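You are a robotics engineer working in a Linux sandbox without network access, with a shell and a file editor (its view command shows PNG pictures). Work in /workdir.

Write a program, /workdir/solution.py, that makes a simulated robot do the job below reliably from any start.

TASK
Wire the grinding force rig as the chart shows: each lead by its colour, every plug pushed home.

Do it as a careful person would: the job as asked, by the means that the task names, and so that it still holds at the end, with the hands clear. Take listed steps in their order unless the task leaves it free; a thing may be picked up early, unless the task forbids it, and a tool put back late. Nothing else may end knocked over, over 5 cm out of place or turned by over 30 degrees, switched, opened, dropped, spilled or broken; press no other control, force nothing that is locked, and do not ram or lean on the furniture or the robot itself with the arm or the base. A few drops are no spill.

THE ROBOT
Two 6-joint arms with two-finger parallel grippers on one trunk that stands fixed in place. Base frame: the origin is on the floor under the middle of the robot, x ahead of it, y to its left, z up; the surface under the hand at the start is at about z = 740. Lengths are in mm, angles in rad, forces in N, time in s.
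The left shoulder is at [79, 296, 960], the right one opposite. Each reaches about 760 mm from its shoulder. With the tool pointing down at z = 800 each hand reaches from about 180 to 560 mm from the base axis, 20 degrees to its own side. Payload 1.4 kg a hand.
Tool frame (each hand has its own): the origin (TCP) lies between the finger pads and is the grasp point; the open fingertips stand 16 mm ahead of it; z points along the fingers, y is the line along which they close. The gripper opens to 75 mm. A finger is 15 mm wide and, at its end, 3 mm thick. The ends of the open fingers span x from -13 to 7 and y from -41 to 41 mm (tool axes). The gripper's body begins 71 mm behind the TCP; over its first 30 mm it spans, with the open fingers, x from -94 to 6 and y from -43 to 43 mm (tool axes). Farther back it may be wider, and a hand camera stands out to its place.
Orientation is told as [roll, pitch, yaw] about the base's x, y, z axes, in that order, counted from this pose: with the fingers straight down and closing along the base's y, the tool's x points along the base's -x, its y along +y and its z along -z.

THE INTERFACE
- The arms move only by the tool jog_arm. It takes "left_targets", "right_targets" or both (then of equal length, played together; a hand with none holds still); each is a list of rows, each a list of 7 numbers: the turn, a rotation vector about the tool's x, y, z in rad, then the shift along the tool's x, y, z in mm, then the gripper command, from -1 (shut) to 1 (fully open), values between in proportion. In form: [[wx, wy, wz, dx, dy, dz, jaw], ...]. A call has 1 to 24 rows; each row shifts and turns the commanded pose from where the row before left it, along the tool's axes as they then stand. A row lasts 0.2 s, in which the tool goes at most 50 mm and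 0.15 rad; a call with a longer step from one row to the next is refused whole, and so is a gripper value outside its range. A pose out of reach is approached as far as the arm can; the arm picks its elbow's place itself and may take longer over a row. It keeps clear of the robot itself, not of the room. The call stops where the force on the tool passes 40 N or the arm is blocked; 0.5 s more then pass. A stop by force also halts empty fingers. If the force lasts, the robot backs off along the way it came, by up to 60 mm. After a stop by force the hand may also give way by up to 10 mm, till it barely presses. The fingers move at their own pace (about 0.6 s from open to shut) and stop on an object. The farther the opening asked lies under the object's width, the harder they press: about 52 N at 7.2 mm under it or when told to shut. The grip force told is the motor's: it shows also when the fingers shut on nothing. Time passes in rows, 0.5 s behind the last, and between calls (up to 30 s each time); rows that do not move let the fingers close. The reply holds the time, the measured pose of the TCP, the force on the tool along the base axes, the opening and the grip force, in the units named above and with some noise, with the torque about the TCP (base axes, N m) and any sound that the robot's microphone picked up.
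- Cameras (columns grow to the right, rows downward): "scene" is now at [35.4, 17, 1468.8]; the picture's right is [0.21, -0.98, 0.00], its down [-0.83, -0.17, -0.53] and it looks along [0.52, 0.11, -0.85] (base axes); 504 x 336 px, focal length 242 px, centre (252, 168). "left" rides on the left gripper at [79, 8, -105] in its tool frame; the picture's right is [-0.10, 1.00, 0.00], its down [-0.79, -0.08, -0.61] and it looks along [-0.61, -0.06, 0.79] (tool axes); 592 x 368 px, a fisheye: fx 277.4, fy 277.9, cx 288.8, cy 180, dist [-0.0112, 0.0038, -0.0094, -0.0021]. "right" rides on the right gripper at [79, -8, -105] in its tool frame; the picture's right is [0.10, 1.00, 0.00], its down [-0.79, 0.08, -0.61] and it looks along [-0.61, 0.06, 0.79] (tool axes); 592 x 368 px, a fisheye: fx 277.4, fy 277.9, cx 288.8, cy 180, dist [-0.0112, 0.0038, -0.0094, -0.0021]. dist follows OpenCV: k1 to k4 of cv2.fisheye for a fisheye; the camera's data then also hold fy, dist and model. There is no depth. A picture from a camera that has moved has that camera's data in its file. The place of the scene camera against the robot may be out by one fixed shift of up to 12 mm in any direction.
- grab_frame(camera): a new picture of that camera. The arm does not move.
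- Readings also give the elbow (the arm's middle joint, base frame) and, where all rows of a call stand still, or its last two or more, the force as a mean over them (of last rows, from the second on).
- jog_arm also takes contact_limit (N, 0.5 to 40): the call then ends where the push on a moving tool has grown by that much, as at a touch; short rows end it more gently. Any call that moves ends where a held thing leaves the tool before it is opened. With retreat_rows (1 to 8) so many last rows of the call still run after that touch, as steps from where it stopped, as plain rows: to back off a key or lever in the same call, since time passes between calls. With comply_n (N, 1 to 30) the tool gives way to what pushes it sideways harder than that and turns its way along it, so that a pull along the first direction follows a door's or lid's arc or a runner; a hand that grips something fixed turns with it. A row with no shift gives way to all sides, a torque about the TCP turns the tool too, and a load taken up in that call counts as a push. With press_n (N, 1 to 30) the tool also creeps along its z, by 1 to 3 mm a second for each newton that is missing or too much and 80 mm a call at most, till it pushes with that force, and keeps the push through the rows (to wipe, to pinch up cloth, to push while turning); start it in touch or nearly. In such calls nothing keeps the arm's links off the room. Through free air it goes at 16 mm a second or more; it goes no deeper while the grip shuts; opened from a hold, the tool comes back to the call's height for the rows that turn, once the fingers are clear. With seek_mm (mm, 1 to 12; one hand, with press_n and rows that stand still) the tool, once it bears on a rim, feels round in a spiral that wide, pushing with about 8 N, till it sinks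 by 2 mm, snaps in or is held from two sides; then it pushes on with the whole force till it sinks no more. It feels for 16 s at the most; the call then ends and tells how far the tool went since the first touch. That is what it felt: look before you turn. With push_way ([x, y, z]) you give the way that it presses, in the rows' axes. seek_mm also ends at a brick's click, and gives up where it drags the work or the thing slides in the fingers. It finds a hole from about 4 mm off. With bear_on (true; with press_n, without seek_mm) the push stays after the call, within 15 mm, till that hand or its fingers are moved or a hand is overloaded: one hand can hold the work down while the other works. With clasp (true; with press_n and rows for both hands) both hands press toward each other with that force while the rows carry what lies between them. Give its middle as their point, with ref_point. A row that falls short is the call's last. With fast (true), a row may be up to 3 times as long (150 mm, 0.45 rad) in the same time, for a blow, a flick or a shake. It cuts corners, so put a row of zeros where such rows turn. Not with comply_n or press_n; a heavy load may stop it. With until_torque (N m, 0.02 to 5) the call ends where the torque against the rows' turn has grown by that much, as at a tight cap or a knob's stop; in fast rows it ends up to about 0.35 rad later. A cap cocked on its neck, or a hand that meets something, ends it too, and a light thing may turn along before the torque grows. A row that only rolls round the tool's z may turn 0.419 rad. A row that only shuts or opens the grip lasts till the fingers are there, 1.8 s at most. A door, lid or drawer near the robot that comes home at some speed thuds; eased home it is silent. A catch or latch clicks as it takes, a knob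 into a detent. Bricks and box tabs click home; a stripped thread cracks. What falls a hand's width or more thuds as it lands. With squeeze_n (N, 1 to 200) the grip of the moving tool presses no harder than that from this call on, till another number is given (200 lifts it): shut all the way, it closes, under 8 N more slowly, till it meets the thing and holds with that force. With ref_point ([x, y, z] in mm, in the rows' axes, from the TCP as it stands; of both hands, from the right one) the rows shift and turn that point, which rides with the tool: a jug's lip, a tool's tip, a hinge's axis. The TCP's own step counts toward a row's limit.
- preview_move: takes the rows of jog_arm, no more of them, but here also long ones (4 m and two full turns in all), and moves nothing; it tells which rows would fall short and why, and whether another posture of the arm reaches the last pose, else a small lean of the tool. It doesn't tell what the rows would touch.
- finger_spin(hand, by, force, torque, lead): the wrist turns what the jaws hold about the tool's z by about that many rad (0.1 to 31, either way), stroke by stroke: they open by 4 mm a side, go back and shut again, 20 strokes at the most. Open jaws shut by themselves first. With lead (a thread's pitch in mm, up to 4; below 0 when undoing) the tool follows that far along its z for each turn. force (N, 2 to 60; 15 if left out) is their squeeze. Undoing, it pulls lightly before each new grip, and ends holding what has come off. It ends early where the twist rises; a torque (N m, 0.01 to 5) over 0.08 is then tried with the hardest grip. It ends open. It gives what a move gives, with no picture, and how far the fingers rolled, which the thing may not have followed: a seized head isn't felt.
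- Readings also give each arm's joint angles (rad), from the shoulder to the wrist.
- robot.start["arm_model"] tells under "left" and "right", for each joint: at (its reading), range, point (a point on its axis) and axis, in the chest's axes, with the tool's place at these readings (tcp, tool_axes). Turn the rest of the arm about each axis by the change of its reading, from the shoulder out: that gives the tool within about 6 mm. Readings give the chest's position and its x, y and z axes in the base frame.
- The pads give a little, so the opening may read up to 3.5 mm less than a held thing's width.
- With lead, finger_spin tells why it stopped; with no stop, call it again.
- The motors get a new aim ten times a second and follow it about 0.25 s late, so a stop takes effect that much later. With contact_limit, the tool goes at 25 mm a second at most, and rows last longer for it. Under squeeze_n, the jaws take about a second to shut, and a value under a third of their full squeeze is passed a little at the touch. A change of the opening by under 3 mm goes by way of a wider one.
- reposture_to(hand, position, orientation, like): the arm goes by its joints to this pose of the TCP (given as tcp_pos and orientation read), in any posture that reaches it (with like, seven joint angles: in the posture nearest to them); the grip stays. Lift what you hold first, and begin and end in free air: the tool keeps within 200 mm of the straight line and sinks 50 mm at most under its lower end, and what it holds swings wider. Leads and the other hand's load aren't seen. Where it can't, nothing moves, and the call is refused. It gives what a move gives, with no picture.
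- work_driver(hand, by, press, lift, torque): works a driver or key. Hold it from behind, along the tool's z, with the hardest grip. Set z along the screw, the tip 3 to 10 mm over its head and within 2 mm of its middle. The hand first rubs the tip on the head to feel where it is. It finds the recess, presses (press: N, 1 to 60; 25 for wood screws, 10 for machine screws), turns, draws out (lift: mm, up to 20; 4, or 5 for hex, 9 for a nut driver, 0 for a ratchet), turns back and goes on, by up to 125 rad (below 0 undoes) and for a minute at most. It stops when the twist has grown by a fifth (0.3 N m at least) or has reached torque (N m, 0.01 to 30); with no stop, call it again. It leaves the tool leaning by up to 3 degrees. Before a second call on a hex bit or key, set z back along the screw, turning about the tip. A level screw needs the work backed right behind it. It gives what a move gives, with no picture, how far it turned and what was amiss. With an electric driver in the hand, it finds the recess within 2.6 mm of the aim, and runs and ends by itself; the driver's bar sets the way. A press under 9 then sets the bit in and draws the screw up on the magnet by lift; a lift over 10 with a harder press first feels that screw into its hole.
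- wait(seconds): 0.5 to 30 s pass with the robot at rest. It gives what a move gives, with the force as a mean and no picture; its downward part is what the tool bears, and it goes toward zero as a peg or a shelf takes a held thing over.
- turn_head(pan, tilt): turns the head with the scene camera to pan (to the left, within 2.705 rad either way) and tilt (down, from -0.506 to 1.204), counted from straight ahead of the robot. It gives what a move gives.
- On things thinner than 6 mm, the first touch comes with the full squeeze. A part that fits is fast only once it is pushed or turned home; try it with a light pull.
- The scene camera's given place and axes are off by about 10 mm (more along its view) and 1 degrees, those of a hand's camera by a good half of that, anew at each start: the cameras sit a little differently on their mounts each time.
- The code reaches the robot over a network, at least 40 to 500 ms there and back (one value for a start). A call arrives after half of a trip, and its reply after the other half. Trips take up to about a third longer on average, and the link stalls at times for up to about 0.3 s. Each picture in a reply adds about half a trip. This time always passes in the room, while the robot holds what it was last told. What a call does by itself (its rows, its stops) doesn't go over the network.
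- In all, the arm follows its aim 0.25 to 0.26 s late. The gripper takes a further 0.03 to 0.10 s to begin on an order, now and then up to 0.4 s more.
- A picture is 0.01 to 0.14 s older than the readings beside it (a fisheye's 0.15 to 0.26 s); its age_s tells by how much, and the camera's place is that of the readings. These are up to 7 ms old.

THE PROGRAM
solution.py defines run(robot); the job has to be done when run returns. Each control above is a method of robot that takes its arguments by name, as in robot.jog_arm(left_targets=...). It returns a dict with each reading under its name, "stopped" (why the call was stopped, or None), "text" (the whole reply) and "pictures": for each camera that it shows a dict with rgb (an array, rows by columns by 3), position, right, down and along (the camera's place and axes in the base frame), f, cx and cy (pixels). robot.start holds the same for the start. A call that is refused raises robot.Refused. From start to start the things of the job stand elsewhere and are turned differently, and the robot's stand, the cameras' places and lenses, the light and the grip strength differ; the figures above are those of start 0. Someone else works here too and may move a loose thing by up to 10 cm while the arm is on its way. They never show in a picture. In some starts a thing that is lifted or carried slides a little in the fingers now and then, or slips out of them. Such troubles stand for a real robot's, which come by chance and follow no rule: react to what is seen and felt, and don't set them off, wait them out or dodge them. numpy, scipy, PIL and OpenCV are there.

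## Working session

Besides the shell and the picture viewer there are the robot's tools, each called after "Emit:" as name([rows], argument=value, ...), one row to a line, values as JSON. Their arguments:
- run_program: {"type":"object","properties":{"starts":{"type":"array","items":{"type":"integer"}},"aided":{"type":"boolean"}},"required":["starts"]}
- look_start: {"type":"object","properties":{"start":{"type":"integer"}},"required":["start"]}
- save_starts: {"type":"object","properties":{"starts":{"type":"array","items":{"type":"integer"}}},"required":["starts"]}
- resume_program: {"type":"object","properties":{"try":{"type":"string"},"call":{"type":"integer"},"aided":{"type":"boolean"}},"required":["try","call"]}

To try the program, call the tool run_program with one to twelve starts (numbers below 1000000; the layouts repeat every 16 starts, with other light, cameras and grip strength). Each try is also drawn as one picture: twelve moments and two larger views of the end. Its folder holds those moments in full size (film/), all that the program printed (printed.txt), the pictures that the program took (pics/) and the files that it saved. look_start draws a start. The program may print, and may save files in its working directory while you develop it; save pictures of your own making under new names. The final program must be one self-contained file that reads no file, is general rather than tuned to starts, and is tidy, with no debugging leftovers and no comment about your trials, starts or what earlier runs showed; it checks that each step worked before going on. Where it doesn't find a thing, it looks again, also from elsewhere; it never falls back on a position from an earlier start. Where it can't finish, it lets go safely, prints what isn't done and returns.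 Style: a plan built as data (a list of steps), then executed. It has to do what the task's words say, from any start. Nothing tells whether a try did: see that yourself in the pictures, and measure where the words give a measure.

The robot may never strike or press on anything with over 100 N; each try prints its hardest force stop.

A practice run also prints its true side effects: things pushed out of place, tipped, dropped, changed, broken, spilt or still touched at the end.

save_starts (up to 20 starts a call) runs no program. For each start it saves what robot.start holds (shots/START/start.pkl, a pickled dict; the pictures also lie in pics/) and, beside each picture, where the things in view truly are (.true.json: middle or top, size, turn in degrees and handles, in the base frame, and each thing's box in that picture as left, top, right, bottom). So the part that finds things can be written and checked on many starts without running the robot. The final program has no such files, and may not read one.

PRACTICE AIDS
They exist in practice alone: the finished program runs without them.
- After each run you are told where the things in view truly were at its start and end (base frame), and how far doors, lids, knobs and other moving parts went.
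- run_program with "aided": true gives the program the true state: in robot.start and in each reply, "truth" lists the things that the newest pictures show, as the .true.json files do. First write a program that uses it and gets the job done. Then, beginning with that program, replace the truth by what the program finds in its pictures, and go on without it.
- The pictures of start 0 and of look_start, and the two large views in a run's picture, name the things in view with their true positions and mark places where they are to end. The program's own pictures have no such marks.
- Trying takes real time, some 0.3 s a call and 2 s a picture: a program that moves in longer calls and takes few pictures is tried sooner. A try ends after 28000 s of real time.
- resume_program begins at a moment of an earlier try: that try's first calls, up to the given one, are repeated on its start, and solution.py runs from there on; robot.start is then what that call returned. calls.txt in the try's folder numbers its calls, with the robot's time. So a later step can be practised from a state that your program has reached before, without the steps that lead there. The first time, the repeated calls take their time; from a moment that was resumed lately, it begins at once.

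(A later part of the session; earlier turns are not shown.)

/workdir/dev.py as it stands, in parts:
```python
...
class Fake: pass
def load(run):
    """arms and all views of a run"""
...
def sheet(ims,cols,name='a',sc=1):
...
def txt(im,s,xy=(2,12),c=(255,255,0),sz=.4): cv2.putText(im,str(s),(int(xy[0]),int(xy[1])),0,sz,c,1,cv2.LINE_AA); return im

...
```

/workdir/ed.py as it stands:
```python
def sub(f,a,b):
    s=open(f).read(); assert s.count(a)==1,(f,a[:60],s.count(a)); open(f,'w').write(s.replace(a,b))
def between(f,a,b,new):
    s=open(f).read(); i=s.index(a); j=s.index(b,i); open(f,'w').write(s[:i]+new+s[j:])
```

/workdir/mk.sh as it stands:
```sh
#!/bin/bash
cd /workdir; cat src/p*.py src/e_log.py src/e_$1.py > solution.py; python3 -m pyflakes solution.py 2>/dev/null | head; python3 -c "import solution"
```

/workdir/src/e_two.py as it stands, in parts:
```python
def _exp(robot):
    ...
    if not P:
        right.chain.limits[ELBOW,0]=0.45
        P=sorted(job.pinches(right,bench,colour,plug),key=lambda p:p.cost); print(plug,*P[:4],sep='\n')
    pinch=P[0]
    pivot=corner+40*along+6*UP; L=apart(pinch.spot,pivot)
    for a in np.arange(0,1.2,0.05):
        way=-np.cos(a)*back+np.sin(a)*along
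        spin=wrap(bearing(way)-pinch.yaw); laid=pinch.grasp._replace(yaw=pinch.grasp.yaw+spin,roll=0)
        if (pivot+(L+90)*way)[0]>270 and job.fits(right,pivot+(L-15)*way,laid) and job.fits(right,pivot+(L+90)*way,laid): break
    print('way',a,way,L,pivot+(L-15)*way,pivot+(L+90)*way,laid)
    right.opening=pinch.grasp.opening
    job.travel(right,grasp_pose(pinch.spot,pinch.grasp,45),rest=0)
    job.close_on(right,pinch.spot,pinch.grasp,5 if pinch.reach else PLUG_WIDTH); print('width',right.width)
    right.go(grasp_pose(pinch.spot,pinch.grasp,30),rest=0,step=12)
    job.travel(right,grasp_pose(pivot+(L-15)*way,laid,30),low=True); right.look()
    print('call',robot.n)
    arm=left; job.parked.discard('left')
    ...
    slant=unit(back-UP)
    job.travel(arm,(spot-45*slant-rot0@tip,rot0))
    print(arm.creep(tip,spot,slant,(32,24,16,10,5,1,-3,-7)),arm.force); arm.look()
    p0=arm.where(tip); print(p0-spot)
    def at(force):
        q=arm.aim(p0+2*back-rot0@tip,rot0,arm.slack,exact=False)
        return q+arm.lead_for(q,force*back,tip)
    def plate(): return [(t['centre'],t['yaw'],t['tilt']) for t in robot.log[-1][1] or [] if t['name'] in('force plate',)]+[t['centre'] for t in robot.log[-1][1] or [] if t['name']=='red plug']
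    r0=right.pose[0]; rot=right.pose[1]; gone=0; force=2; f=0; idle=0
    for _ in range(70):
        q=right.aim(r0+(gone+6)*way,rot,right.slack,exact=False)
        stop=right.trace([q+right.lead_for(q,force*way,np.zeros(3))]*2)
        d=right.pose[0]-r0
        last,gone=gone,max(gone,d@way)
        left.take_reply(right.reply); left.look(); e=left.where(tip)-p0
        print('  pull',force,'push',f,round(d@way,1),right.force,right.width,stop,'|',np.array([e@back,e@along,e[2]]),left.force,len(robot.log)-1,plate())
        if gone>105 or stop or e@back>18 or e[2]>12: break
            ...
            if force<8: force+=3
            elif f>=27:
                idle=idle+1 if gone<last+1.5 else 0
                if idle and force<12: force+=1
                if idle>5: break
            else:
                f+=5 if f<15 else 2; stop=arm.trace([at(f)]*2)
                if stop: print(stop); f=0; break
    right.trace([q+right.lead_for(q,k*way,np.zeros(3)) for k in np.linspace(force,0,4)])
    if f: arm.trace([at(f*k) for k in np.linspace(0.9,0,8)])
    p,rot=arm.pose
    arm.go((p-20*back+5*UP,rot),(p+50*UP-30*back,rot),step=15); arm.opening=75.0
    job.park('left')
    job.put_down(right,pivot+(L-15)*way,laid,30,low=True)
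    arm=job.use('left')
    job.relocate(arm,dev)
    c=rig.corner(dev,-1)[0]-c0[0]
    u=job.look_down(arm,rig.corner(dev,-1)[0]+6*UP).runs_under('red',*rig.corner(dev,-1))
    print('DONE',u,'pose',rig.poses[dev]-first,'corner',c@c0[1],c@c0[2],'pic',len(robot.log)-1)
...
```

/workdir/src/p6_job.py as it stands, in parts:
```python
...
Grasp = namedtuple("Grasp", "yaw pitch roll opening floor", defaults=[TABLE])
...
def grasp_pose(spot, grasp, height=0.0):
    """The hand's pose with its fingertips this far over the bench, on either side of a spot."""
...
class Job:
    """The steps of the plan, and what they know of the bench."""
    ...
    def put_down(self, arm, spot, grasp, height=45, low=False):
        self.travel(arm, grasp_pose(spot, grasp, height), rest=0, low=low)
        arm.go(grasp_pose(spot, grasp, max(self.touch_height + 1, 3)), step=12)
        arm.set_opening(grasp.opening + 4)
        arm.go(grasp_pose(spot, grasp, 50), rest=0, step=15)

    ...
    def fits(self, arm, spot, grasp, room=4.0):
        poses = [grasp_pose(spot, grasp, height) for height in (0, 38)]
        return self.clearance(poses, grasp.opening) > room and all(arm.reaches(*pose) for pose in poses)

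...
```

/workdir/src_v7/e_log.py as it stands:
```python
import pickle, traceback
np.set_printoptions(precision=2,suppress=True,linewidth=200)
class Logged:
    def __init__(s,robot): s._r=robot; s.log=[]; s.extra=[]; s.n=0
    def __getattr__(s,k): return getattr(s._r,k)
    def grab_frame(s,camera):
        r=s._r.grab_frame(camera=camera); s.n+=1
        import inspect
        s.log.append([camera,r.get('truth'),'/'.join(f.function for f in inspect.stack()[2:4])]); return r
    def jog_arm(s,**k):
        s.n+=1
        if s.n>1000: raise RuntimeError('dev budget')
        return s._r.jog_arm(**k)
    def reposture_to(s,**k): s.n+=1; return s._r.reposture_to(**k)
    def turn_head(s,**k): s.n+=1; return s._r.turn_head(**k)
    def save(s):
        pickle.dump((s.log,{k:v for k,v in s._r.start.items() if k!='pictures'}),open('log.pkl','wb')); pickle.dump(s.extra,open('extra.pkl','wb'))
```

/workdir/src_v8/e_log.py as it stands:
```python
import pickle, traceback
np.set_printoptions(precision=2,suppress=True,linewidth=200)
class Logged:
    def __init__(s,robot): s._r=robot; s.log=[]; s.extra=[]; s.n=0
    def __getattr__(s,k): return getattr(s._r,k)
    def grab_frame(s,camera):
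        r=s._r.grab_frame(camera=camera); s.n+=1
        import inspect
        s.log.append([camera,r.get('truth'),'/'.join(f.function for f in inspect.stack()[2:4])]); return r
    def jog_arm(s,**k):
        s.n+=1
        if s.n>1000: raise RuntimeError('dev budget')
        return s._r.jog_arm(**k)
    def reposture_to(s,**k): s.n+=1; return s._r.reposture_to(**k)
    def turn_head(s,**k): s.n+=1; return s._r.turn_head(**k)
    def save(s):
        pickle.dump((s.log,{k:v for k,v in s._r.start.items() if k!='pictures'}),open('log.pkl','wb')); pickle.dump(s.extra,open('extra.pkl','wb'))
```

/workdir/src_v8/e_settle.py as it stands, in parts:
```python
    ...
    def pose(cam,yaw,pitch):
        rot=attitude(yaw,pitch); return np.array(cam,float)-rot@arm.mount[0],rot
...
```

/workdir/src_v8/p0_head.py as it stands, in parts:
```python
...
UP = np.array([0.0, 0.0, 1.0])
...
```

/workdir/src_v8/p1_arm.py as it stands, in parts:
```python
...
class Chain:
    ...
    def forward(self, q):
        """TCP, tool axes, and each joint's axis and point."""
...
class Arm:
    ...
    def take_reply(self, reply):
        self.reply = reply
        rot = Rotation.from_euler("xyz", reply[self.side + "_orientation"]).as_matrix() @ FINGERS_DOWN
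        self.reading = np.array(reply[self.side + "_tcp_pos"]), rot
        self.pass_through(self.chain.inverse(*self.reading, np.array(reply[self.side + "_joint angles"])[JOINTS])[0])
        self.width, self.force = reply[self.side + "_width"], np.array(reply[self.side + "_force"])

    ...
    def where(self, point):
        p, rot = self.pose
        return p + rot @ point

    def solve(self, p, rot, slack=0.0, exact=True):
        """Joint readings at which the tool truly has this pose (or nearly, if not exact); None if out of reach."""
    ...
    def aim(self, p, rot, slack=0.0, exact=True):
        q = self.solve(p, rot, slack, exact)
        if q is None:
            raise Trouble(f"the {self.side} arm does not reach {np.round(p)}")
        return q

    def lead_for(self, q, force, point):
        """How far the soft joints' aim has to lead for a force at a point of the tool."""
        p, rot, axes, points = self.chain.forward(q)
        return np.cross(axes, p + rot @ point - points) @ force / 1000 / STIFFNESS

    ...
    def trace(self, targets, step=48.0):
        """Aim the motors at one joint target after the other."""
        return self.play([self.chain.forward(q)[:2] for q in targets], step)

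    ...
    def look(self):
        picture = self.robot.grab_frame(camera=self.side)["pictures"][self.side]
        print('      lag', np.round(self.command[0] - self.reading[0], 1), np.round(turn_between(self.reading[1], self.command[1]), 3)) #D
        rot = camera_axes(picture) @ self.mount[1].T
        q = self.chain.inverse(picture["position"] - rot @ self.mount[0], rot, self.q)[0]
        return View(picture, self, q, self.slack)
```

```bash
cd /workdir && cp solution_v8.py solution.py; grep -v "   lag" runs/069_start4/trace.txt | cut -c1-330 | tail -n +26; python3 - <<'E'
from dev import *
fs=sorted(glob.glob('runs/069_start4/pics/*left.png'))
ims=[txt(np.ascontiguousarray(cv2.imread(f)[::-1,::-1,::-1]),os.path.basename(f)) for f in [fs[i] for i in (9,-6,-3,-1)]]
sheet(ims,2,'a')
E
```

```text
  pull 8 push 15 21.2 [ 6.   8.3 -2.4] 11.9 None | [ 3.2  -0.51  3.54] [-12.4  -7.8  -1.7] 30 [([607.0, 389.0, 791.0], -56.0, 1), [366.0, 181.0, 760.0]]
  pull 8 push 15 21.9 [ 7.2  9.4 -1.2] 11.9 None | [ 3.29 -0.45  3.48] [-13.1  -7.2  -0.1] 31 [([607.0, 389.0, 791.0], -56.0, 1), [365.0, 182.0, 762.0]]
  pull 8 push 17 23.1 [ 6.9  8.7 -1.3] 11.9 None | [ 3.77 -0.4   3.9 ] [-16.4  -9.5   1. ] 32 [([607.0, 389.0, 791.0], -56.0, 1), [363.0, 181.0, 762.0]]
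  pull 8 push 19 23.5 [ 6.5  8.3 -1.9] 11.9 None | [ 4.16 -0.5   4.44] [-16.8 -10.    0.9] 33 [([607.0, 389.0, 791.0], -56.0, 1), [363.0, 181.0, 762.0]]
  pull 8 push 21 25.7 [ 5.8  7.9 -2.2] 11.9 None | [ 4.72 -0.94  4.57] [-18.1 -11.6   0.7] 34 [([607.0, 389.0, 791.0], -56.0, 1), [362.0, 179.0, 762.0]]
  pull 8 push 23 27.1 [ 5.8  8.3 -0.9] 11.9 None | [ 5.1  -1.01  5.14] [-18.6 -12.   -0.2] 35 [([607.0, 389.0, 791.0], -56.0, 1), [360.0, 179.0, 762.0]]
  pull 8 push 25 29.9 [ 6.4  7.7 -1.5] 11.9 None | [ 5.64 -1.2   5.43] [-20.5 -12.3   0.1] 36 [([608.0, 389.0, 791.0], -56.0, 1), [358.0, 176.0, 762.0]]
  pull 8 push 27 40.6 [ 4.9  5.9 -0.6] 11.9 None | [ 5.97 -1.41  5.95] [-22.2 -12.9  -0.7] 37 [([608.0, 389.0, 791.0], -56.0, 1), [352.0, 167.0, 756.0]]
  pull 8 push 27 59.8 [ 5.1  5.4 -1.3] 11.9 None | [ 6.05 -1.51  6.01] [-22.6 -13.5  -1. ] 38 [([608.0, 389.0, 791.0], -56.0, 1), [340.0, 151.0, 750.0]]
  pull 8 push 27 86.2 [3.2 3.6 1.5] 11.9 None | [ 5.96 -1.46  5.84] [-22.8 -13.7   0.4] 39 [([608.0, 389.0, 791.0], -56.0, 1), [323.0, 129.0, 748.0]]
  pull 8 push 27 95.0 [ 4.9  7.4 -1.3] 11.9 None | [ 5.92 -1.4   5.93] [-23.1 -14.    1.3] 40 [([608.0, 389.0, 791.0], -56.0, 1), [530.0, 468.0, 748.0], [317.0, 125.0, 760.0]]
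  pull 8 push 27 98.4 [ 6.   8.  -0.8] 11.9 None | [ 5.92 -1.4   5.93] [-23.7 -13.    1.1] 41 [([608.0, 389.0, 791.0], -56.0, 1), [521.0, 463.0, 748.0], [315.0, 123.0, 762.0]]
  pull 8 push 27 98.9 [ 5.6  8.8 -2.3] 11.5 None | [ 5.93 -1.5   5.96] [-22.7 -13.6   0.4] 42 [([608.0, 389.0, 791.0], -56.0, 1), [521.0, 463.0, 748.0], [315.0, 123.0, 764.0]]
  pull 9 push 27 99.7 [ 7.   7.5 -0.9] 11.5 None | [ 5.83 -1.47  5.99] [-24.5 -15.    0.5] 43 [([608.0, 389.0, 790.0], -56.0, 1), [521.0, 462.0, 749.0], [314.0, 123.0, 765.0]]
  pull 10 push 27 100.4 [ 7.8 10.1 -2.2] 11.5 None | [ 5.94 -1.19  5.96] [-23.2 -14.5   0.5] 44 [([608.0, 389.0, 790.0], -56.0, 1), [520.0, 462.0, 749.0], [313.0, 123.0, 765.0]]
  pull 11 push 27 101.5 [ 7.5  8.9 -1.5] 11.5 None | [ 5.94 -1.19  5.96] [-24.1 -13.8  -0.1] 45 [([608.0, 389.0, 790.0], -55.0, 1), [520.0, 462.0, 749.0], [313.0, 122.0, 764.0]]
  pull 12 push 27 103.0 [ 9.9 11.3 -1.1] 11.5 None | [ 5.95 -1.41  6.13] [-22.9 -12.9  -0.1] 46 [([608.0, 389.0, 791.0], -55.0, 1), [520.0, 462.0, 748.0], [312.0, 121.0, 764.0]]
  pull 12 push 27 103.8 [ 9.2  9.9 -1.3] 11.5 None | [ 6.   -1.38  6.09] [-22.6 -13.1   0. ] 47 [([608.0, 389.0, 791.0], -55.0, 1), [519.0, 461.0, 748.0], [311.0, 121.0, 765.0]]
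  pull 12 push 27 104.1 [ 9.  10.2 -1.3] 11.5 None | [ 6.   -1.38  6.09] [-21.8 -14.1   0.8] 48 [([608.0, 389.0, 791.0], -55.0, 1), [519.0, 461.0, 748.0], [311.0, 120.0, 765.0]]
  pull 12 push 27 104.6 [ 9.8 11.  -2.6] 11.5 None | [ 6.   -1.38  6.09] [-24.  -14.7   0. ] 49 [([608.0, 389.0, 791.0], -55.0, 1), [518.0, 461.0, 748.0], [311.0, 120.0, 765.0]]
  pull 12 push 27 104.8 [ 8.2 10.2 -0.6] 11.5 None | [ 6.   -1.38  6.09] [-22.3 -13.5  -0.3] 50 [([608.0, 389.0, 791.0], -55.0, 1), [518.0, 460.0, 748.0], [311.0, 120.0, 765.0]]
  pull 12 push 27 105.0 [ 8.7 10.8 -1.5] 11.5 None | [ 6.09 -1.32  6.11] [-23.1 -14.7   0.3] 51 [([608.0, 389.0, 791.0], -55.0, 1), [518.0, 460.0, 747.0], [311.0, 120.0, 765.0]]
  pull 12 push 27 105.5 [ 8.2 11.7 -2.4] 11.5 None | [ 6.09 -1.32  6.11] [-21.  -13.4  -0.4] 52 [([608.0, 389.0, 791.0], -55.0, 1), [518.0, 460.0, 747.0], [311.0, 119.0, 766.0]]
   relocate force plate
   moved [1.48 1.6  0.02]
DONE False pose [1.48 1.6  0.02] corner -0.5253277719943641 0.41722924429019814 pic 56
```

View /workdir/v/a.png

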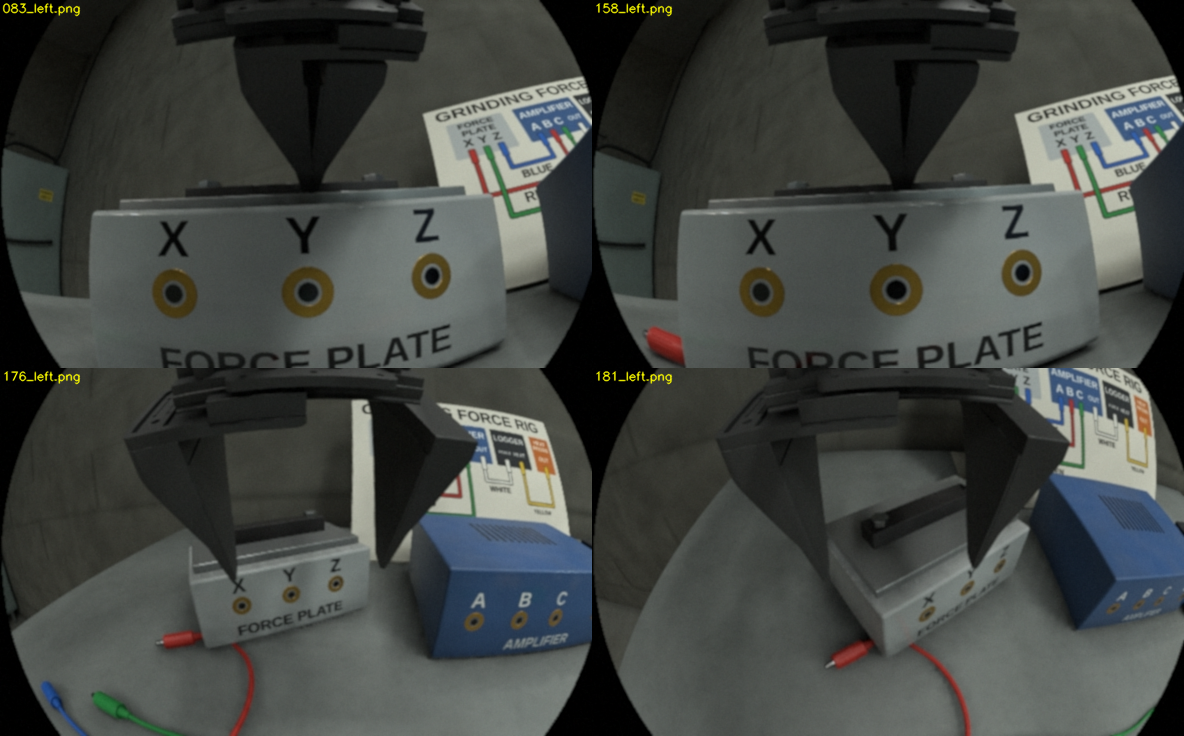

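```bash
cd /workdir && python3 - <<'E'
from ed import *
f='src/e_two.py'
between(f,"    r0=right.pose[0]; rot","    right.trace([q+right.lead_for(q,k*way",'''    for f in (5,10,15,19,22,24,26,27.5,29,30.5,32,33.5,35):
        stop=arm.trace([at(f)]*2); left.look(); e=left.where(tip)-p0
        print('  push',f,stop,np.array([e@back,e@along,e[2]]),left.force,round(-left.force@back,1),len(robot.log)-1,plate())
        if stop: f=0; break
        if e@back>4+0.22*f: break
    r0=right.pose[0]; rot=right.pose[1]; gone=0; force=2; idle=0
    for _ in range(50):
        q=right.aim(r0+(gone+10)*way,rot,right.slack,exact=False)
        stop=right.trace([q+right.lead_for(q,force*way,np.zeros(3))]*2)
        d=right.pose[0]-r0
        last,gone=gone,max(gone,d@way)
        left.take_reply(right.reply); left.look(); e=left.where(tip)-p0
        print('  pull',force,'push',f,round(d@way,1),right.force,right.width,stop,'|',np.array([e@back,e@along,e[2]]),left.force,len(robot.log)-1,plate())
        if gone>165 or stop: break
        if gone<last+3:
            force+=2
            if force>10: break
''')
sub(f,"(pivot+(L+90)*way)[0]>270 and job.fits(right,pivot+(L-15)*way,laid) and job.fits(right,pivot+(L+90)*way,laid)","(pivot+(L+160)*way)[0]>265 and job.fits(right,pivot+(L-15)*way,laid) and job.fits(right,pivot+(L+160)*way,laid)")
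sub(f,"job.put_down(right,pivot+(L-15)*way,laid,30,low=True)","job.put_down(right,pivot+(L+gone-40)*way,laid,30,low=True)")
E
./mk.sh two
```

```text
(no output)
```

Emit:
run_program(starts=[4], aided=true)

```text
start 4: the program ran to its end; ended at 145 s after 119 calls; force stops 0; side effects: none; picture: runs/070_start4/film.png
truly, at the start (base frame, mm): red lead middle [523.0, 335.0, 742.0]; red plug middle [565.0, 536.0, 746.0], turned -11.0 degrees; red plug middle [481.0, 135.0, 746.0], turned -12.0 degrees; green lead middle [419.0, 265.0, 742.0]; green plug middle [420.0, 469.0, 746.0], turned 0.0 degrees; green plug middle [418.0, 60.0, 746.0], turned 0.0 degrees; blue lead middle [354.0, 337.0, 742.0]; blue plug middle [392.0, 538.0, 746.0], turned -11.0 degrees; blue plug middle [315.0, 136.0, 746.0], turned -11.0 degrees; white lead middle [350.0, -122.0, 742.0]; white plug middle [343.0, 22.0, 746.0], turned 3.0 degrees; white plug middle [358.0, -267.0, 746.0], turned 3.0 degrees; yellow lead middle [385.0, -54.0, 742.0]; yellow plug middle [375.0, 90.0, 746.0], turned 4.0 degrees; yellow plug middle [394.0, -199.0, 746.0], turned 4.0 degrees; logger middle [576.0, -83.0, 782.0], turned -87.0 degrees
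truly, at the end (base frame, mm): red lead middle [497.0, 352.0, 742.0]; red plug middle [565.0, 536.0, 746.0], turned -12.0 degrees; red plug middle [391.0, 180.0, 747.0], turned -30.0 degrees; green lead middle [418.0, 265.0, 742.0]; green plug middle [420.0, 469.0, 746.0], turned 0.0 degrees; green plug middle [418.0, 60.0, 746.0], turned 0.0 degrees; blue lead middle [354.0, 337.0, 742.0]; blue plug middle [392.0, 538.0, 746.0], turned -11.0 degrees; blue plug middle [315.0, 136.0, 746.0], turned -11.0 degrees; white lead middle [350.0, -122.0, 742.0]; white plug middle [343.0, 22.0, 746.0], turned 3.0 degrees; white plug middle [358.0, -267.0, 746.0], turned 3.0 degrees; yellow lead middle [385.0, -54.0, 742.0]; yellow plug middle [375.0, 90.0, 746.0], turned 4.0 degrees; yellow plug middle [394.0, -199.0, 746.0], turned 4.0 degrees; force plate middle [607.0, 389.0, 790.0], turned -56.0 degrees
```

```bash
cd /workdir && cp solution_v8.py solution.py; grep -v "   lag" runs/070_start4/trace.txt | cut -c1-330 | tail -n +8; python3 - <<'E'
from dev import *
fs=sorted(glob.glob('runs/070_start4/pics/*left.png'))
ims=[txt(np.ascontiguousarray(cv2.imread(f)[::-1,::-1,::-1]),os.path.basename(f)) for f in [fs[i] for i in (9,-6,-3,-1)]]
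sheet(ims,2,'a')
E
```

```text
way 0.4 [-0.56 -0.83  0.  ] 263.58040134293543 [396.28 187.54 746.  ] [337.39 100.61 746.  ] Grasp(yaw=np.float64(0.9754260772734868), pitch=0.65, roll=0, opening=26, floor=740.0)
   down 0 0 1.5 -2 [-3.1 -2.2  3.4] [  0.62  -2.59 -12.39] 0.0
   down 0 0 1.1 -2 [-4.  -3.1  6.6] [ -0.67  -6.51 -14.94] 0.0
width 12.2
call 57
1.2 0 [-0.    0.67  2.09 -0.83  2.08  0.26]
limits [[-2.58 -1.54  0.74 -1.54  0.03 -2.06]
 [ 3.02  2.06  2.86  1.54  3.11  2.06]] lead [-0.07 -0.08 -0.12 -0.43  0.09  0.  ]
(np.float64(4.496441779737171), np.float64(2.675649460988658)) [-7.5 -2.6  5. ]
[ 3.57 -0.36 -0.74]
  push 5 None [ 0.7  -0.17  1.23] [-5.4 -2.6 -0.9] 5.9 22 [([607.0, 388.0, 790.0], -56.0, 1), [395.0, 180.0, 761.0]]
  push 10 None [ 1.64 -0.66  2.14] [-7.  -5.6 -0.3] 8.9 23 [([607.0, 389.0, 790.0], -56.0, 1), [395.0, 180.0, 761.0]]
  push 15 None [ 3.24 -1.45  3.5 ] [-12.6  -7.2   0.2] 14.5 24 [([607.0, 389.0, 791.0], -56.0, 1), [395.0, 180.0, 762.0]]
  push 19 None [ 4.33 -2.23  4.01] [-16.7  -9.1  -0.4] 19.0 25 [([607.0, 389.0, 791.0], -56.0, 1), [395.0, 180.0, 762.0]]
  push 22 None [ 4.81 -2.5   4.32] [-18.4 -10.8   1.3] 21.3 26 [([607.0, 389.0, 791.0], -56.0, 1), [395.0, 180.0, 762.0]]
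  push 24 None [ 5.06 -2.37  5.01] [-19.5 -11.8   0. ] 22.8 27 [([607.0, 389.0, 791.0], -56.0, 1), [395.0, 180.0, 762.0]]
  push 26 None [ 5.55 -2.67  5.49] [-19.9 -12.4  -1.6] 23.4 28 [([607.0, 389.0, 791.0], -56.0, 1), [395.0, 180.0, 762.0]]
  push 27.5 None [ 6.06 -2.92  5.64] [-21.7 -14.5   0.4] 26.1 29 [([607.0, 389.0, 791.0], -56.0, 1), [395.0, 180.0, 762.0]]
  push 29 None [ 6.28 -3.09  5.97] [-22.6 -14.2  -0.8] 26.7 30 [([607.0, 389.0, 791.0], -56.0, 2), [395.0, 180.0, 762.0]]
  push 30.5 None [ 6.89 -3.08  6.61] [-24.5 -14.7  -0.3] 28.6 31 [([608.0, 389.0, 791.0], -56.0, 2), [395.0, 180.0, 762.0]]
  push 32 None [ 7.33 -3.16  7.03] [-22.6 -14.3  -1.2] 26.7 32 [([608.0, 389.0, 791.0], -56.0, 2), [395.0, 180.0, 762.0]]
      ! 90 stopped in row 2 (left hand): the arm was blocked (hand on something outside); the commanded pose is now the measured one
  push 33.5 stopped in row 2 (left hand): the arm was blocked (hand on something outside); the commanded pose is now the measured one [ 1.07 -0.52  1.16] [-4.  -2.5  1.5] 4.7 33 [([607.0, 389.0, 790.0], -56.0, 1), [394.0, 179.0, 761.0]]
  pull 2 push 0 8.4 [ 5.2  6.1 -2.5] 11.9 None | [ 0.89 -0.05  1.16] [-4.1 -1.5  1.4] 34 [([607.0, 389.0, 790.0], -56.0, 1), [391.0, 174.0, 753.0]]
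  pull 2 push 0 9.0 [ 3.8  5.5 -1.2] 11.9 None | [0.84 0.25 0.99] [-3.4 -2.3  2.7] 35 [([607.0, 389.0, 790.0], -56.0, 1), [391.0, 174.0, 758.0]]
  pull 4 push 0 11.5 [ 5.8  7.7 -1.2] 11.9 None | [0.8  0.18 1.03] [-2.1 -2.6  1.4] 36 [([607.0, 389.0, 790.0], -56.0, 1), [391.0, 172.0, 758.0]]
  pull 6 push 0 13.3 [ 5.6  7.7 -0.6] 11.9 None | [0.8  0.18 1.03] [-3.7 -1.4  1.4] 37 [([607.0, 389.0, 790.0], -56.0, 1), [391.0, 172.0, 760.0]]
  pull 8 push 0 15.0 [ 7.2  9.6 -1.6] 11.9 None | [0.83 0.23 1.04] [-2.5 -2.1  1.9] 38 [([607.0, 389.0, 790.0], -56.0, 1), [390.0, 171.0, 759.0]]
  pull 10 push 0 16.5 [ 6.7 12.6 -1.9] 11.9 None | [0.83 0.23 1.11] [-2.6 -1.7  0.7] 39 [([607.0, 389.0, 790.0], -56.0, 1), [389.0, 170.0, 757.0]]
   relocate force plate
   moved [0.54 1.95 0.  ]
DONE True pose [0.54 1.95 0.  ] corner -1.342081689185991 1.3171256890369116 pic 43
```

View /workdir/v/a.png

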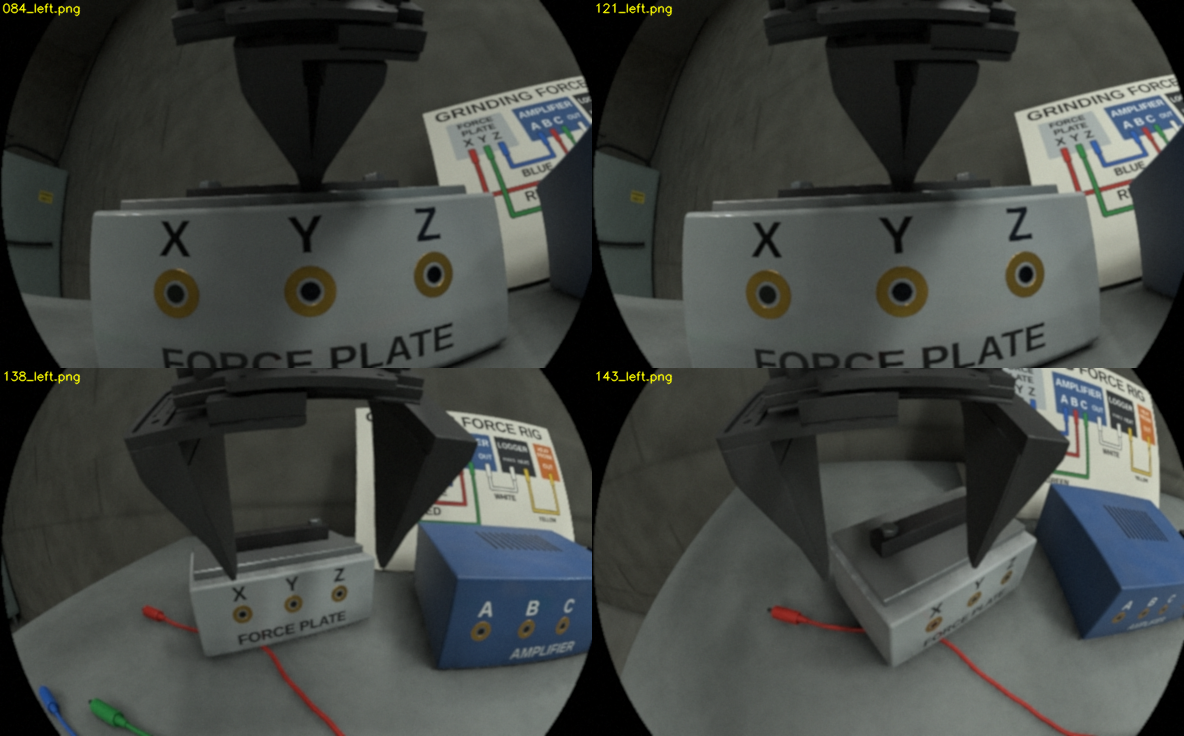

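```bash
cd /workdir && cat > t_two.py <<'E'
from dev import *
st=pickle.load(open('/workdir/shots/4/start.pkl','rb'))
rb=Fake(); rb.start=st; rb.n=0; rb.log=[]; rb.extra=[]; rb.out=sys.stdout; job=Job(rb); R=job.arms['right']; L=job.arms['left']; rig=job.rig
rig.poses={'force plate':np.array([559.93,355.83,0.58]),'amplifier':np.array([526.45,121.88,-0.01])}
corner,along,back=rig.corner('force plate',-1)
q=np.array([-0.,0.67,2.09,-0.83,2.08,0.26]); print(L.chain.forward(q)[3].round(), L.chain.forward(q)[0].round())
pivot=corner+40*along+6*UP
for a in (-0.4,-0.3,-0.2,-0.1,0,0.1):
    way=-np.cos(a)*back+np.sin(a)*along
    for l in (250,280,310):
        s=pivot+l*way; ok=[]
        for pitch in (0.65,0.8,0.95,1.1):
            for yaw in (0.6,0.9,1.2,1.5):
                q=R.solve(*grasp_pose(s,Grasp(yaw,pitch,0,26),30))
                if q is not None: ok.append((pitch,yaw,round(float(q[2]),2)))
        print(a,l,s[:2].round(),ok)
E
python3 t_two.py
```

```text
[[  60.  300.  919.]
 [  80.  300.  960.]
 [ 244.  300. 1167.]
 [ 391.  300.  962.]
 [ 474.  300.  973.]
 [ 489.  317.  925.]] [586. 371. 843.]
-0.4 250 [289. 349.] [(0.95, 1.2, 0.97), (0.95, 1.5, 0.9), (1.1, 1.2, 1.21), (1.1, 1.5, 1.14)]
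-0.4 280 [260. 343.] [(0.95, 1.5, 1.07), (1.1, 1.5, 1.28)]
-0.4 310 [230. 338.] [(0.8, 1.5, 0.91), (0.95, 1.5, 1.2), (1.1, 1.5, 1.39)]
-0.3 250 [295. 324.] [(0.8, 1.2, 0.86), (0.95, 1.2, 1.17), (0.95, 1.5, 1.1), (1.1, 1.2, 1.37), (1.1, 1.5, 1.3)]
-0.3 280 [266. 316.] [(0.8, 1.2, 1.05), (0.8, 1.5, 1.0), (0.95, 1.2, 1.31), (0.95, 1.5, 1.27), (1.1, 1.2, 1.49), (1.1, 1.5, 1.44)]
-0.3 310 [237. 308.] [(0.65, 1.5, 0.81), (0.8, 1.5, 1.17), (0.95, 1.5, 1.4), (1.1, 1.5, 1.56)]
-0.2 250 [303. 301.] [(0.8, 0.9, 1.0), (0.8, 1.2, 1.07), (0.8, 1.5, 0.99), (0.95, 0.9, 1.27), (0.95, 1.2, 1.32), (0.95, 1.5, 1.25), (1.1, 0.9, 1.44), (1.1, 1.2, 1.5), (1.1, 1.5, 1.43)]
-0.2 280 [275. 290.] [(0.65, 1.2, 0.91), (0.65, 1.5, 0.85), (0.8, 1.2, 1.24), (0.8, 1.5, 1.19), (0.95, 1.2, 1.47), (0.95, 1.5, 1.42), (1.1, 1.2, 1.63), (1.1, 1.5, 1.58)]
-0.2 310 [247. 278.] [(0.65, 1.5, 1.08), (0.8, 1.5, 1.36), (0.95, 1.5, 1.56), (1.1, 1.5, 1.71)]
-0.1 250 [314. 278.] [(0.65, 0.9, 0.82), (0.65, 1.2, 0.87), (0.8, 0.9, 1.17), (0.8, 1.2, 1.21), (0.8, 1.5, 1.14), (0.95, 0.9, 1.4), (0.95, 1.2, 1.44), (0.95, 1.5, 1.37), (1.1, 0.9, 1.56), (1.1, 1.2, 1.6), (1.1, 1.5, 1.53)]
-0.1 280 [287. 264.] [(0.65, 1.2, 1.11), (0.65, 1.5, 1.06), (0.8, 1.2, 1.39), (0.8, 1.5, 1.33), (0.95, 1.2, 1.6), (0.95, 1.5, 1.54), (1.1, 1.2, 1.74), (1.1, 1.5, 1.68)]
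-0.1 310 [260. 250.] [(0.65, 1.2, 1.3), (0.65, 1.5, 1.26), (0.8, 1.2, 1.54), (0.8, 1.5, 1.5), (0.95, 1.5, 1.69), (1.1, 1.5, 1.82)]
0 250 [326. 256.] [(0.65, 0.6, 0.83), (0.65, 0.9, 1.0), (0.65, 1.2, 1.03), (0.65, 1.5, 0.93), (0.8, 0.9, 1.3), (0.8, 1.2, 1.33), (0.8, 1.5, 1.24), (0.95, 0.9, 1.51), (0.95, 1.2, 1.54), (0.95, 1.5, 1.45), (1.1, 0.9, 1.66), (1.1, 1.2, 1.69), (1.1, 1.5, 1.6)]
0 280 [301. 240.] [(0.65, 0.9, 1.22), (0.65, 1.2, 1.25), (0.65, 1.5, 1.19), (0.8, 0.9, 1.47), (0.8, 1.2, 1.5), (0.8, 1.5, 1.44), (0.95, 0.9, 1.66), (0.95, 1.2, 1.69), (0.95, 1.5, 1.63), (1.1, 0.9, 1.8), (1.1, 1.2, 1.83), (1.1, 1.5, 1.76)]
0 310 [276. 224.] [(0.65, 1.2, 1.44), (0.65, 1.5, 1.39), (0.8, 1.2, 1.66), (0.8, 1.5, 1.61), (0.95, 1.2, 1.84), (0.95, 1.5, 1.78), (1.1, 1.2, 1.96), (1.1, 1.5, 1.91)]
0.1 250 [341. 236.] [(0.65, 0.6, 0.99), (0.65, 0.9, 1.12), (0.65, 1.2, 1.13), (0.65, 1.5, 1.04), (0.8, 0.6, 1.27), (0.8, 0.9, 1.39), (0.8, 1.2, 1.4), (0.8, 1.5, 1.31), (0.95, 0.6, 1.47), (0.95, 0.9, 1.59), (0.95, 1.2, 1.6), (0.95, 1.5, 1.51), (1.1, 0.6, 1.61), (1.1, 0.9, 1.74), (1.1, 1.2, 1.75), (1.1, 1.5, 1.65)]
0.1 280 [318. 217.] [(0.65, 0.9, 1.34), (0.65, 1.2, 1.35), (0.65, 1.5, 1.28), (0.8, 0.9, 1.57), (0.8, 1.2, 1.59), (0.8, 1.5, 1.51), (0.95, 0.9, 1.75), (0.95, 1.2, 1.77), (0.95, 1.5, 1.69), (1.1, 0.9, 1.88), (1.1, 1.2, 1.9), (1.1, 1.5, 1.82)]
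0.1 310 [294. 199.] [(0.65, 1.2, 1.54), (0.65, 1.5, 1.48), (0.8, 1.2, 1.75), (0.8, 1.5, 1.69), (0.95, 1.2, 1.92), (0.95, 1.5, 1.85), (1.1, 1.2, 2.04), (1.1, 1.5, 1.97)]
```

```bash
cd /workdir && ls && cat src/e_two.py && cat mk.sh mkfinal.sh && cmp solution.py solution_v8.py && wc -l src/*.py
```

```text
dev.py
ed.py
lint.py
mk.sh
mkfinal.sh
mont.py
old
pics
runs
shots
show.py
show2.py
solution.py
solution_v8.py
src
src_v1
src_v2
src_v3
src_v4
src_v5
src_v6
src_v7
src_v8
start0
t_86.py
t_86b.py
t_90.py
t_aim.py
t_bar.py
t_bar2.py
t_c.py
t_down.py
t_dv.py
t_e.py
t_edge.py
t_el.py
t_el2.py
t_exp.py
t_f.py
t_f2.py
t_face.py
t_h.py
t_h2.py
t_h3.py
t_h4.py
t_h5.py
t_h6.py
t_h7.py
t_h8.py
t_hz.py
t_id.py
t_id2.py
t_ins.py
t_l.py
t_m.py
t_n.py
t_o.py
t_o2.py
t_p.py
t_pe.py
t_q.py
t_qs.py
t_r.py
t_ru.py
t_s.py
t_sh.py
t_shs.py
t_st.py
t_sv.py
t_tr.py
t_two.py
t_un.py
t_w.py
t_w2.py
t_wp.py
t_wp2.py
t_x.py
v
def _exp(robot):
    job=Job(robot); job.survey('left'); rig=job.rig; dev='force plate'; end=-1; colour='red'
    left=job.arms['left']
    first=rig.poses[dev].copy(); corner,along,back=c0=rig.corner(dev,end)
    job.survey('right'); right=job.use('right')
    job.look_down(right,np.array([430.,100,746]))
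    bench,plug=job.examine(right,colour,min(job.loose[colour],key=lambda p:p.centre[1]))
    P=sorted(job.pinches(right,bench,colour,plug),key=lambda p:p.cost); print(plug,*P[:4],sep='\n')
    if not P:
        right.chain.limits[ELBOW,0]=0.45
        P=sorted(job.pinches(right,bench,colour,plug),key=lambda p:p.cost); print(plug,*P[:4],sep='\n')
    pinch=P[0]
    pivot=corner+40*along+6*UP; L=apart(pinch.spot,pivot)
    for a in np.arange(0,1.2,0.05):
        way=-np.cos(a)*back+np.sin(a)*along
        spin=wrap(bearing(way)-pinch.yaw); laid=pinch.grasp._replace(yaw=pinch.grasp.yaw+spin,roll=0)
        if (pivot+(L+160)*way)[0]>265 and job.fits(right,pivot+(L-15)*way,laid) and job.fits(right,pivot+(L+160)*way,laid): break
    print('way',a,way,L,pivot+(L-15)*way,pivot+(L+90)*way,laid)
    right.opening=pinch.grasp.opening
    job.travel(right,grasp_pose(pinch.spot,pinch.grasp,45),rest=0)
    job.close_on(right,pinch.spot,pinch.grasp,5 if pinch.reach else PLUG_WIDTH); print('width',right.width)
    right.go(grasp_pose(pinch.spot,pinch.grasp,30),rest=0,step=12)
    job.travel(right,grasp_pose(pivot+(L-15)*way,laid,30),low=True); right.look()
    print('call',robot.n)
    arm=left; job.parked.discard('left')
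    pose=rig.poses[dev]
    spot=on_front(pose,0.0)+45*back+40*UP
    tip=FINGERTIP; arm.opening=0.0
    for pitch,dyaw in product((1.2,1.1,1.0),(0,-0.15,-0.3)):
        rot0=attitude(pose[2]+dyaw,pitch)
        q=arm.solve(spot-rot0@tip,rot0); print(pitch,dyaw,q)
        if q is not None: break
    print('limits',arm.chain.limits.T, 'lead',arm.lead_for(q,26*unit(back+0.3*UP),tip))
    slant=unit(back-UP)
    job.travel(arm,(spot-45*slant-rot0@tip,rot0))
    print(arm.creep(tip,spot,slant,(32,24,16,10,5,1,-3,-7)),arm.force); arm.look()
    p0=arm.where(tip); print(p0-spot)
    def at(force):
        q=arm.aim(p0+2*back-rot0@tip,rot0,arm.slack,exact=False)
        return q+arm.lead_for(q,force*back,tip)
    def plate(): return [(t['centre'],t['yaw'],t['tilt']) for t in robot.log[-1][1] or [] if t['name'] in('force plate',)]+[t['centre'] for t in robot.log[-1][1] or [] if t['name']=='red plug']
    for f in (5,10,15,19,22,24,26,27.5,29,30.5,32,33.5,35):
        stop=arm.trace([at(f)]*2); left.look(); e=left.where(tip)-p0
        print('  push',f,stop,np.array([e@back,e@along,e[2]]),left.force,round(-left.force@back,1),len(robot.log)-1,plate())
        if stop: f=0; break
        if e@back>4+0.22*f: break
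    r0=right.pose[0]; rot=right.pose[1]; gone=0; force=2; idle=0
    for _ in range(50):
        q=right.aim(r0+(gone+10)*way,rot,right.slack,exact=False)
        stop=right.trace([q+right.lead_for(q,force*way,np.zeros(3))]*2)
        d=right.pose[0]-r0
        last,gone=gone,max(gone,d@way)
        left.take_reply(right.reply); left.look(); e=left.where(tip)-p0
        print('  pull',force,'push',f,round(d@way,1),right.force,right.width,stop,'|',np.array([e@back,e@along,e[2]]),left.force,len(robot.log)-1,plate())
        if gone>165 or stop: break
        if gone<last+3:
            force+=2
            if force>10: break
    right.trace([q+right.lead_for(q,k*way,np.zeros(3)) for k in np.linspace(force,0,4)])
    if f: arm.trace([at(f*k) for k in np.linspace(0.9,0,8)])
    p,rot=arm.pose
    arm.go((p-20*back+5*UP,rot),(p+50*UP-30*back,rot),step=15); arm.opening=75.0
    job.park('left')
    job.put_down(right,pivot+(L+gone-40)*way,laid,30,low=True)
    arm=job.use('left')
    job.relocate(arm,dev)
    c=rig.corner(dev,-1)[0]-c0[0]
    u=job.look_down(arm,rig.corner(dev,-1)[0]+6*UP).runs_under('red',*rig.corner(dev,-1))
    print('DONE',u,'pose',rig.poses[dev]-first,'corner',c@c0[1],c@c0[2],'pic',len(robot.log)-1)
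def run(robot):
    robot=Logged(robot); import sys; robot.out=sys.stdout;  sys.stdout=open('trace.txt','w',buffering=1)
    try: _exp(robot)
    except Exception: traceback.print_exc()
    robot.save(); sys.stdout=robot.out
#!/bin/bash
cd /workdir; cat src/p*.py src/e_log.py src/e_$1.py > solution.py; python3 -m pyflakes solution.py 2>/dev/null | head; python3 -c "import solution"
#!/bin/bash
cd /workdir; cat src/p*.py | grep -v ' #D$' > solution.py; python3 -c "import solution"; python3 lint.py solution.py
   12 src/e_collect.py
   14 src/e_id.py
   17 src/e_log.py
   12 src/e_prev.py
   21 src/e_settle.py
    9 src/e_try.py
   74 src/e_two.py
    7 src/e_unc.py
   84 src/p0_head.py
  235 src/p1_arm.py
  102 src/p2_view.py
  113 src/p3_rings.py
  183 src/p4_rig.py
  275 src/p5_leads.py
  710 src/p6_job.py
 1868 total
```

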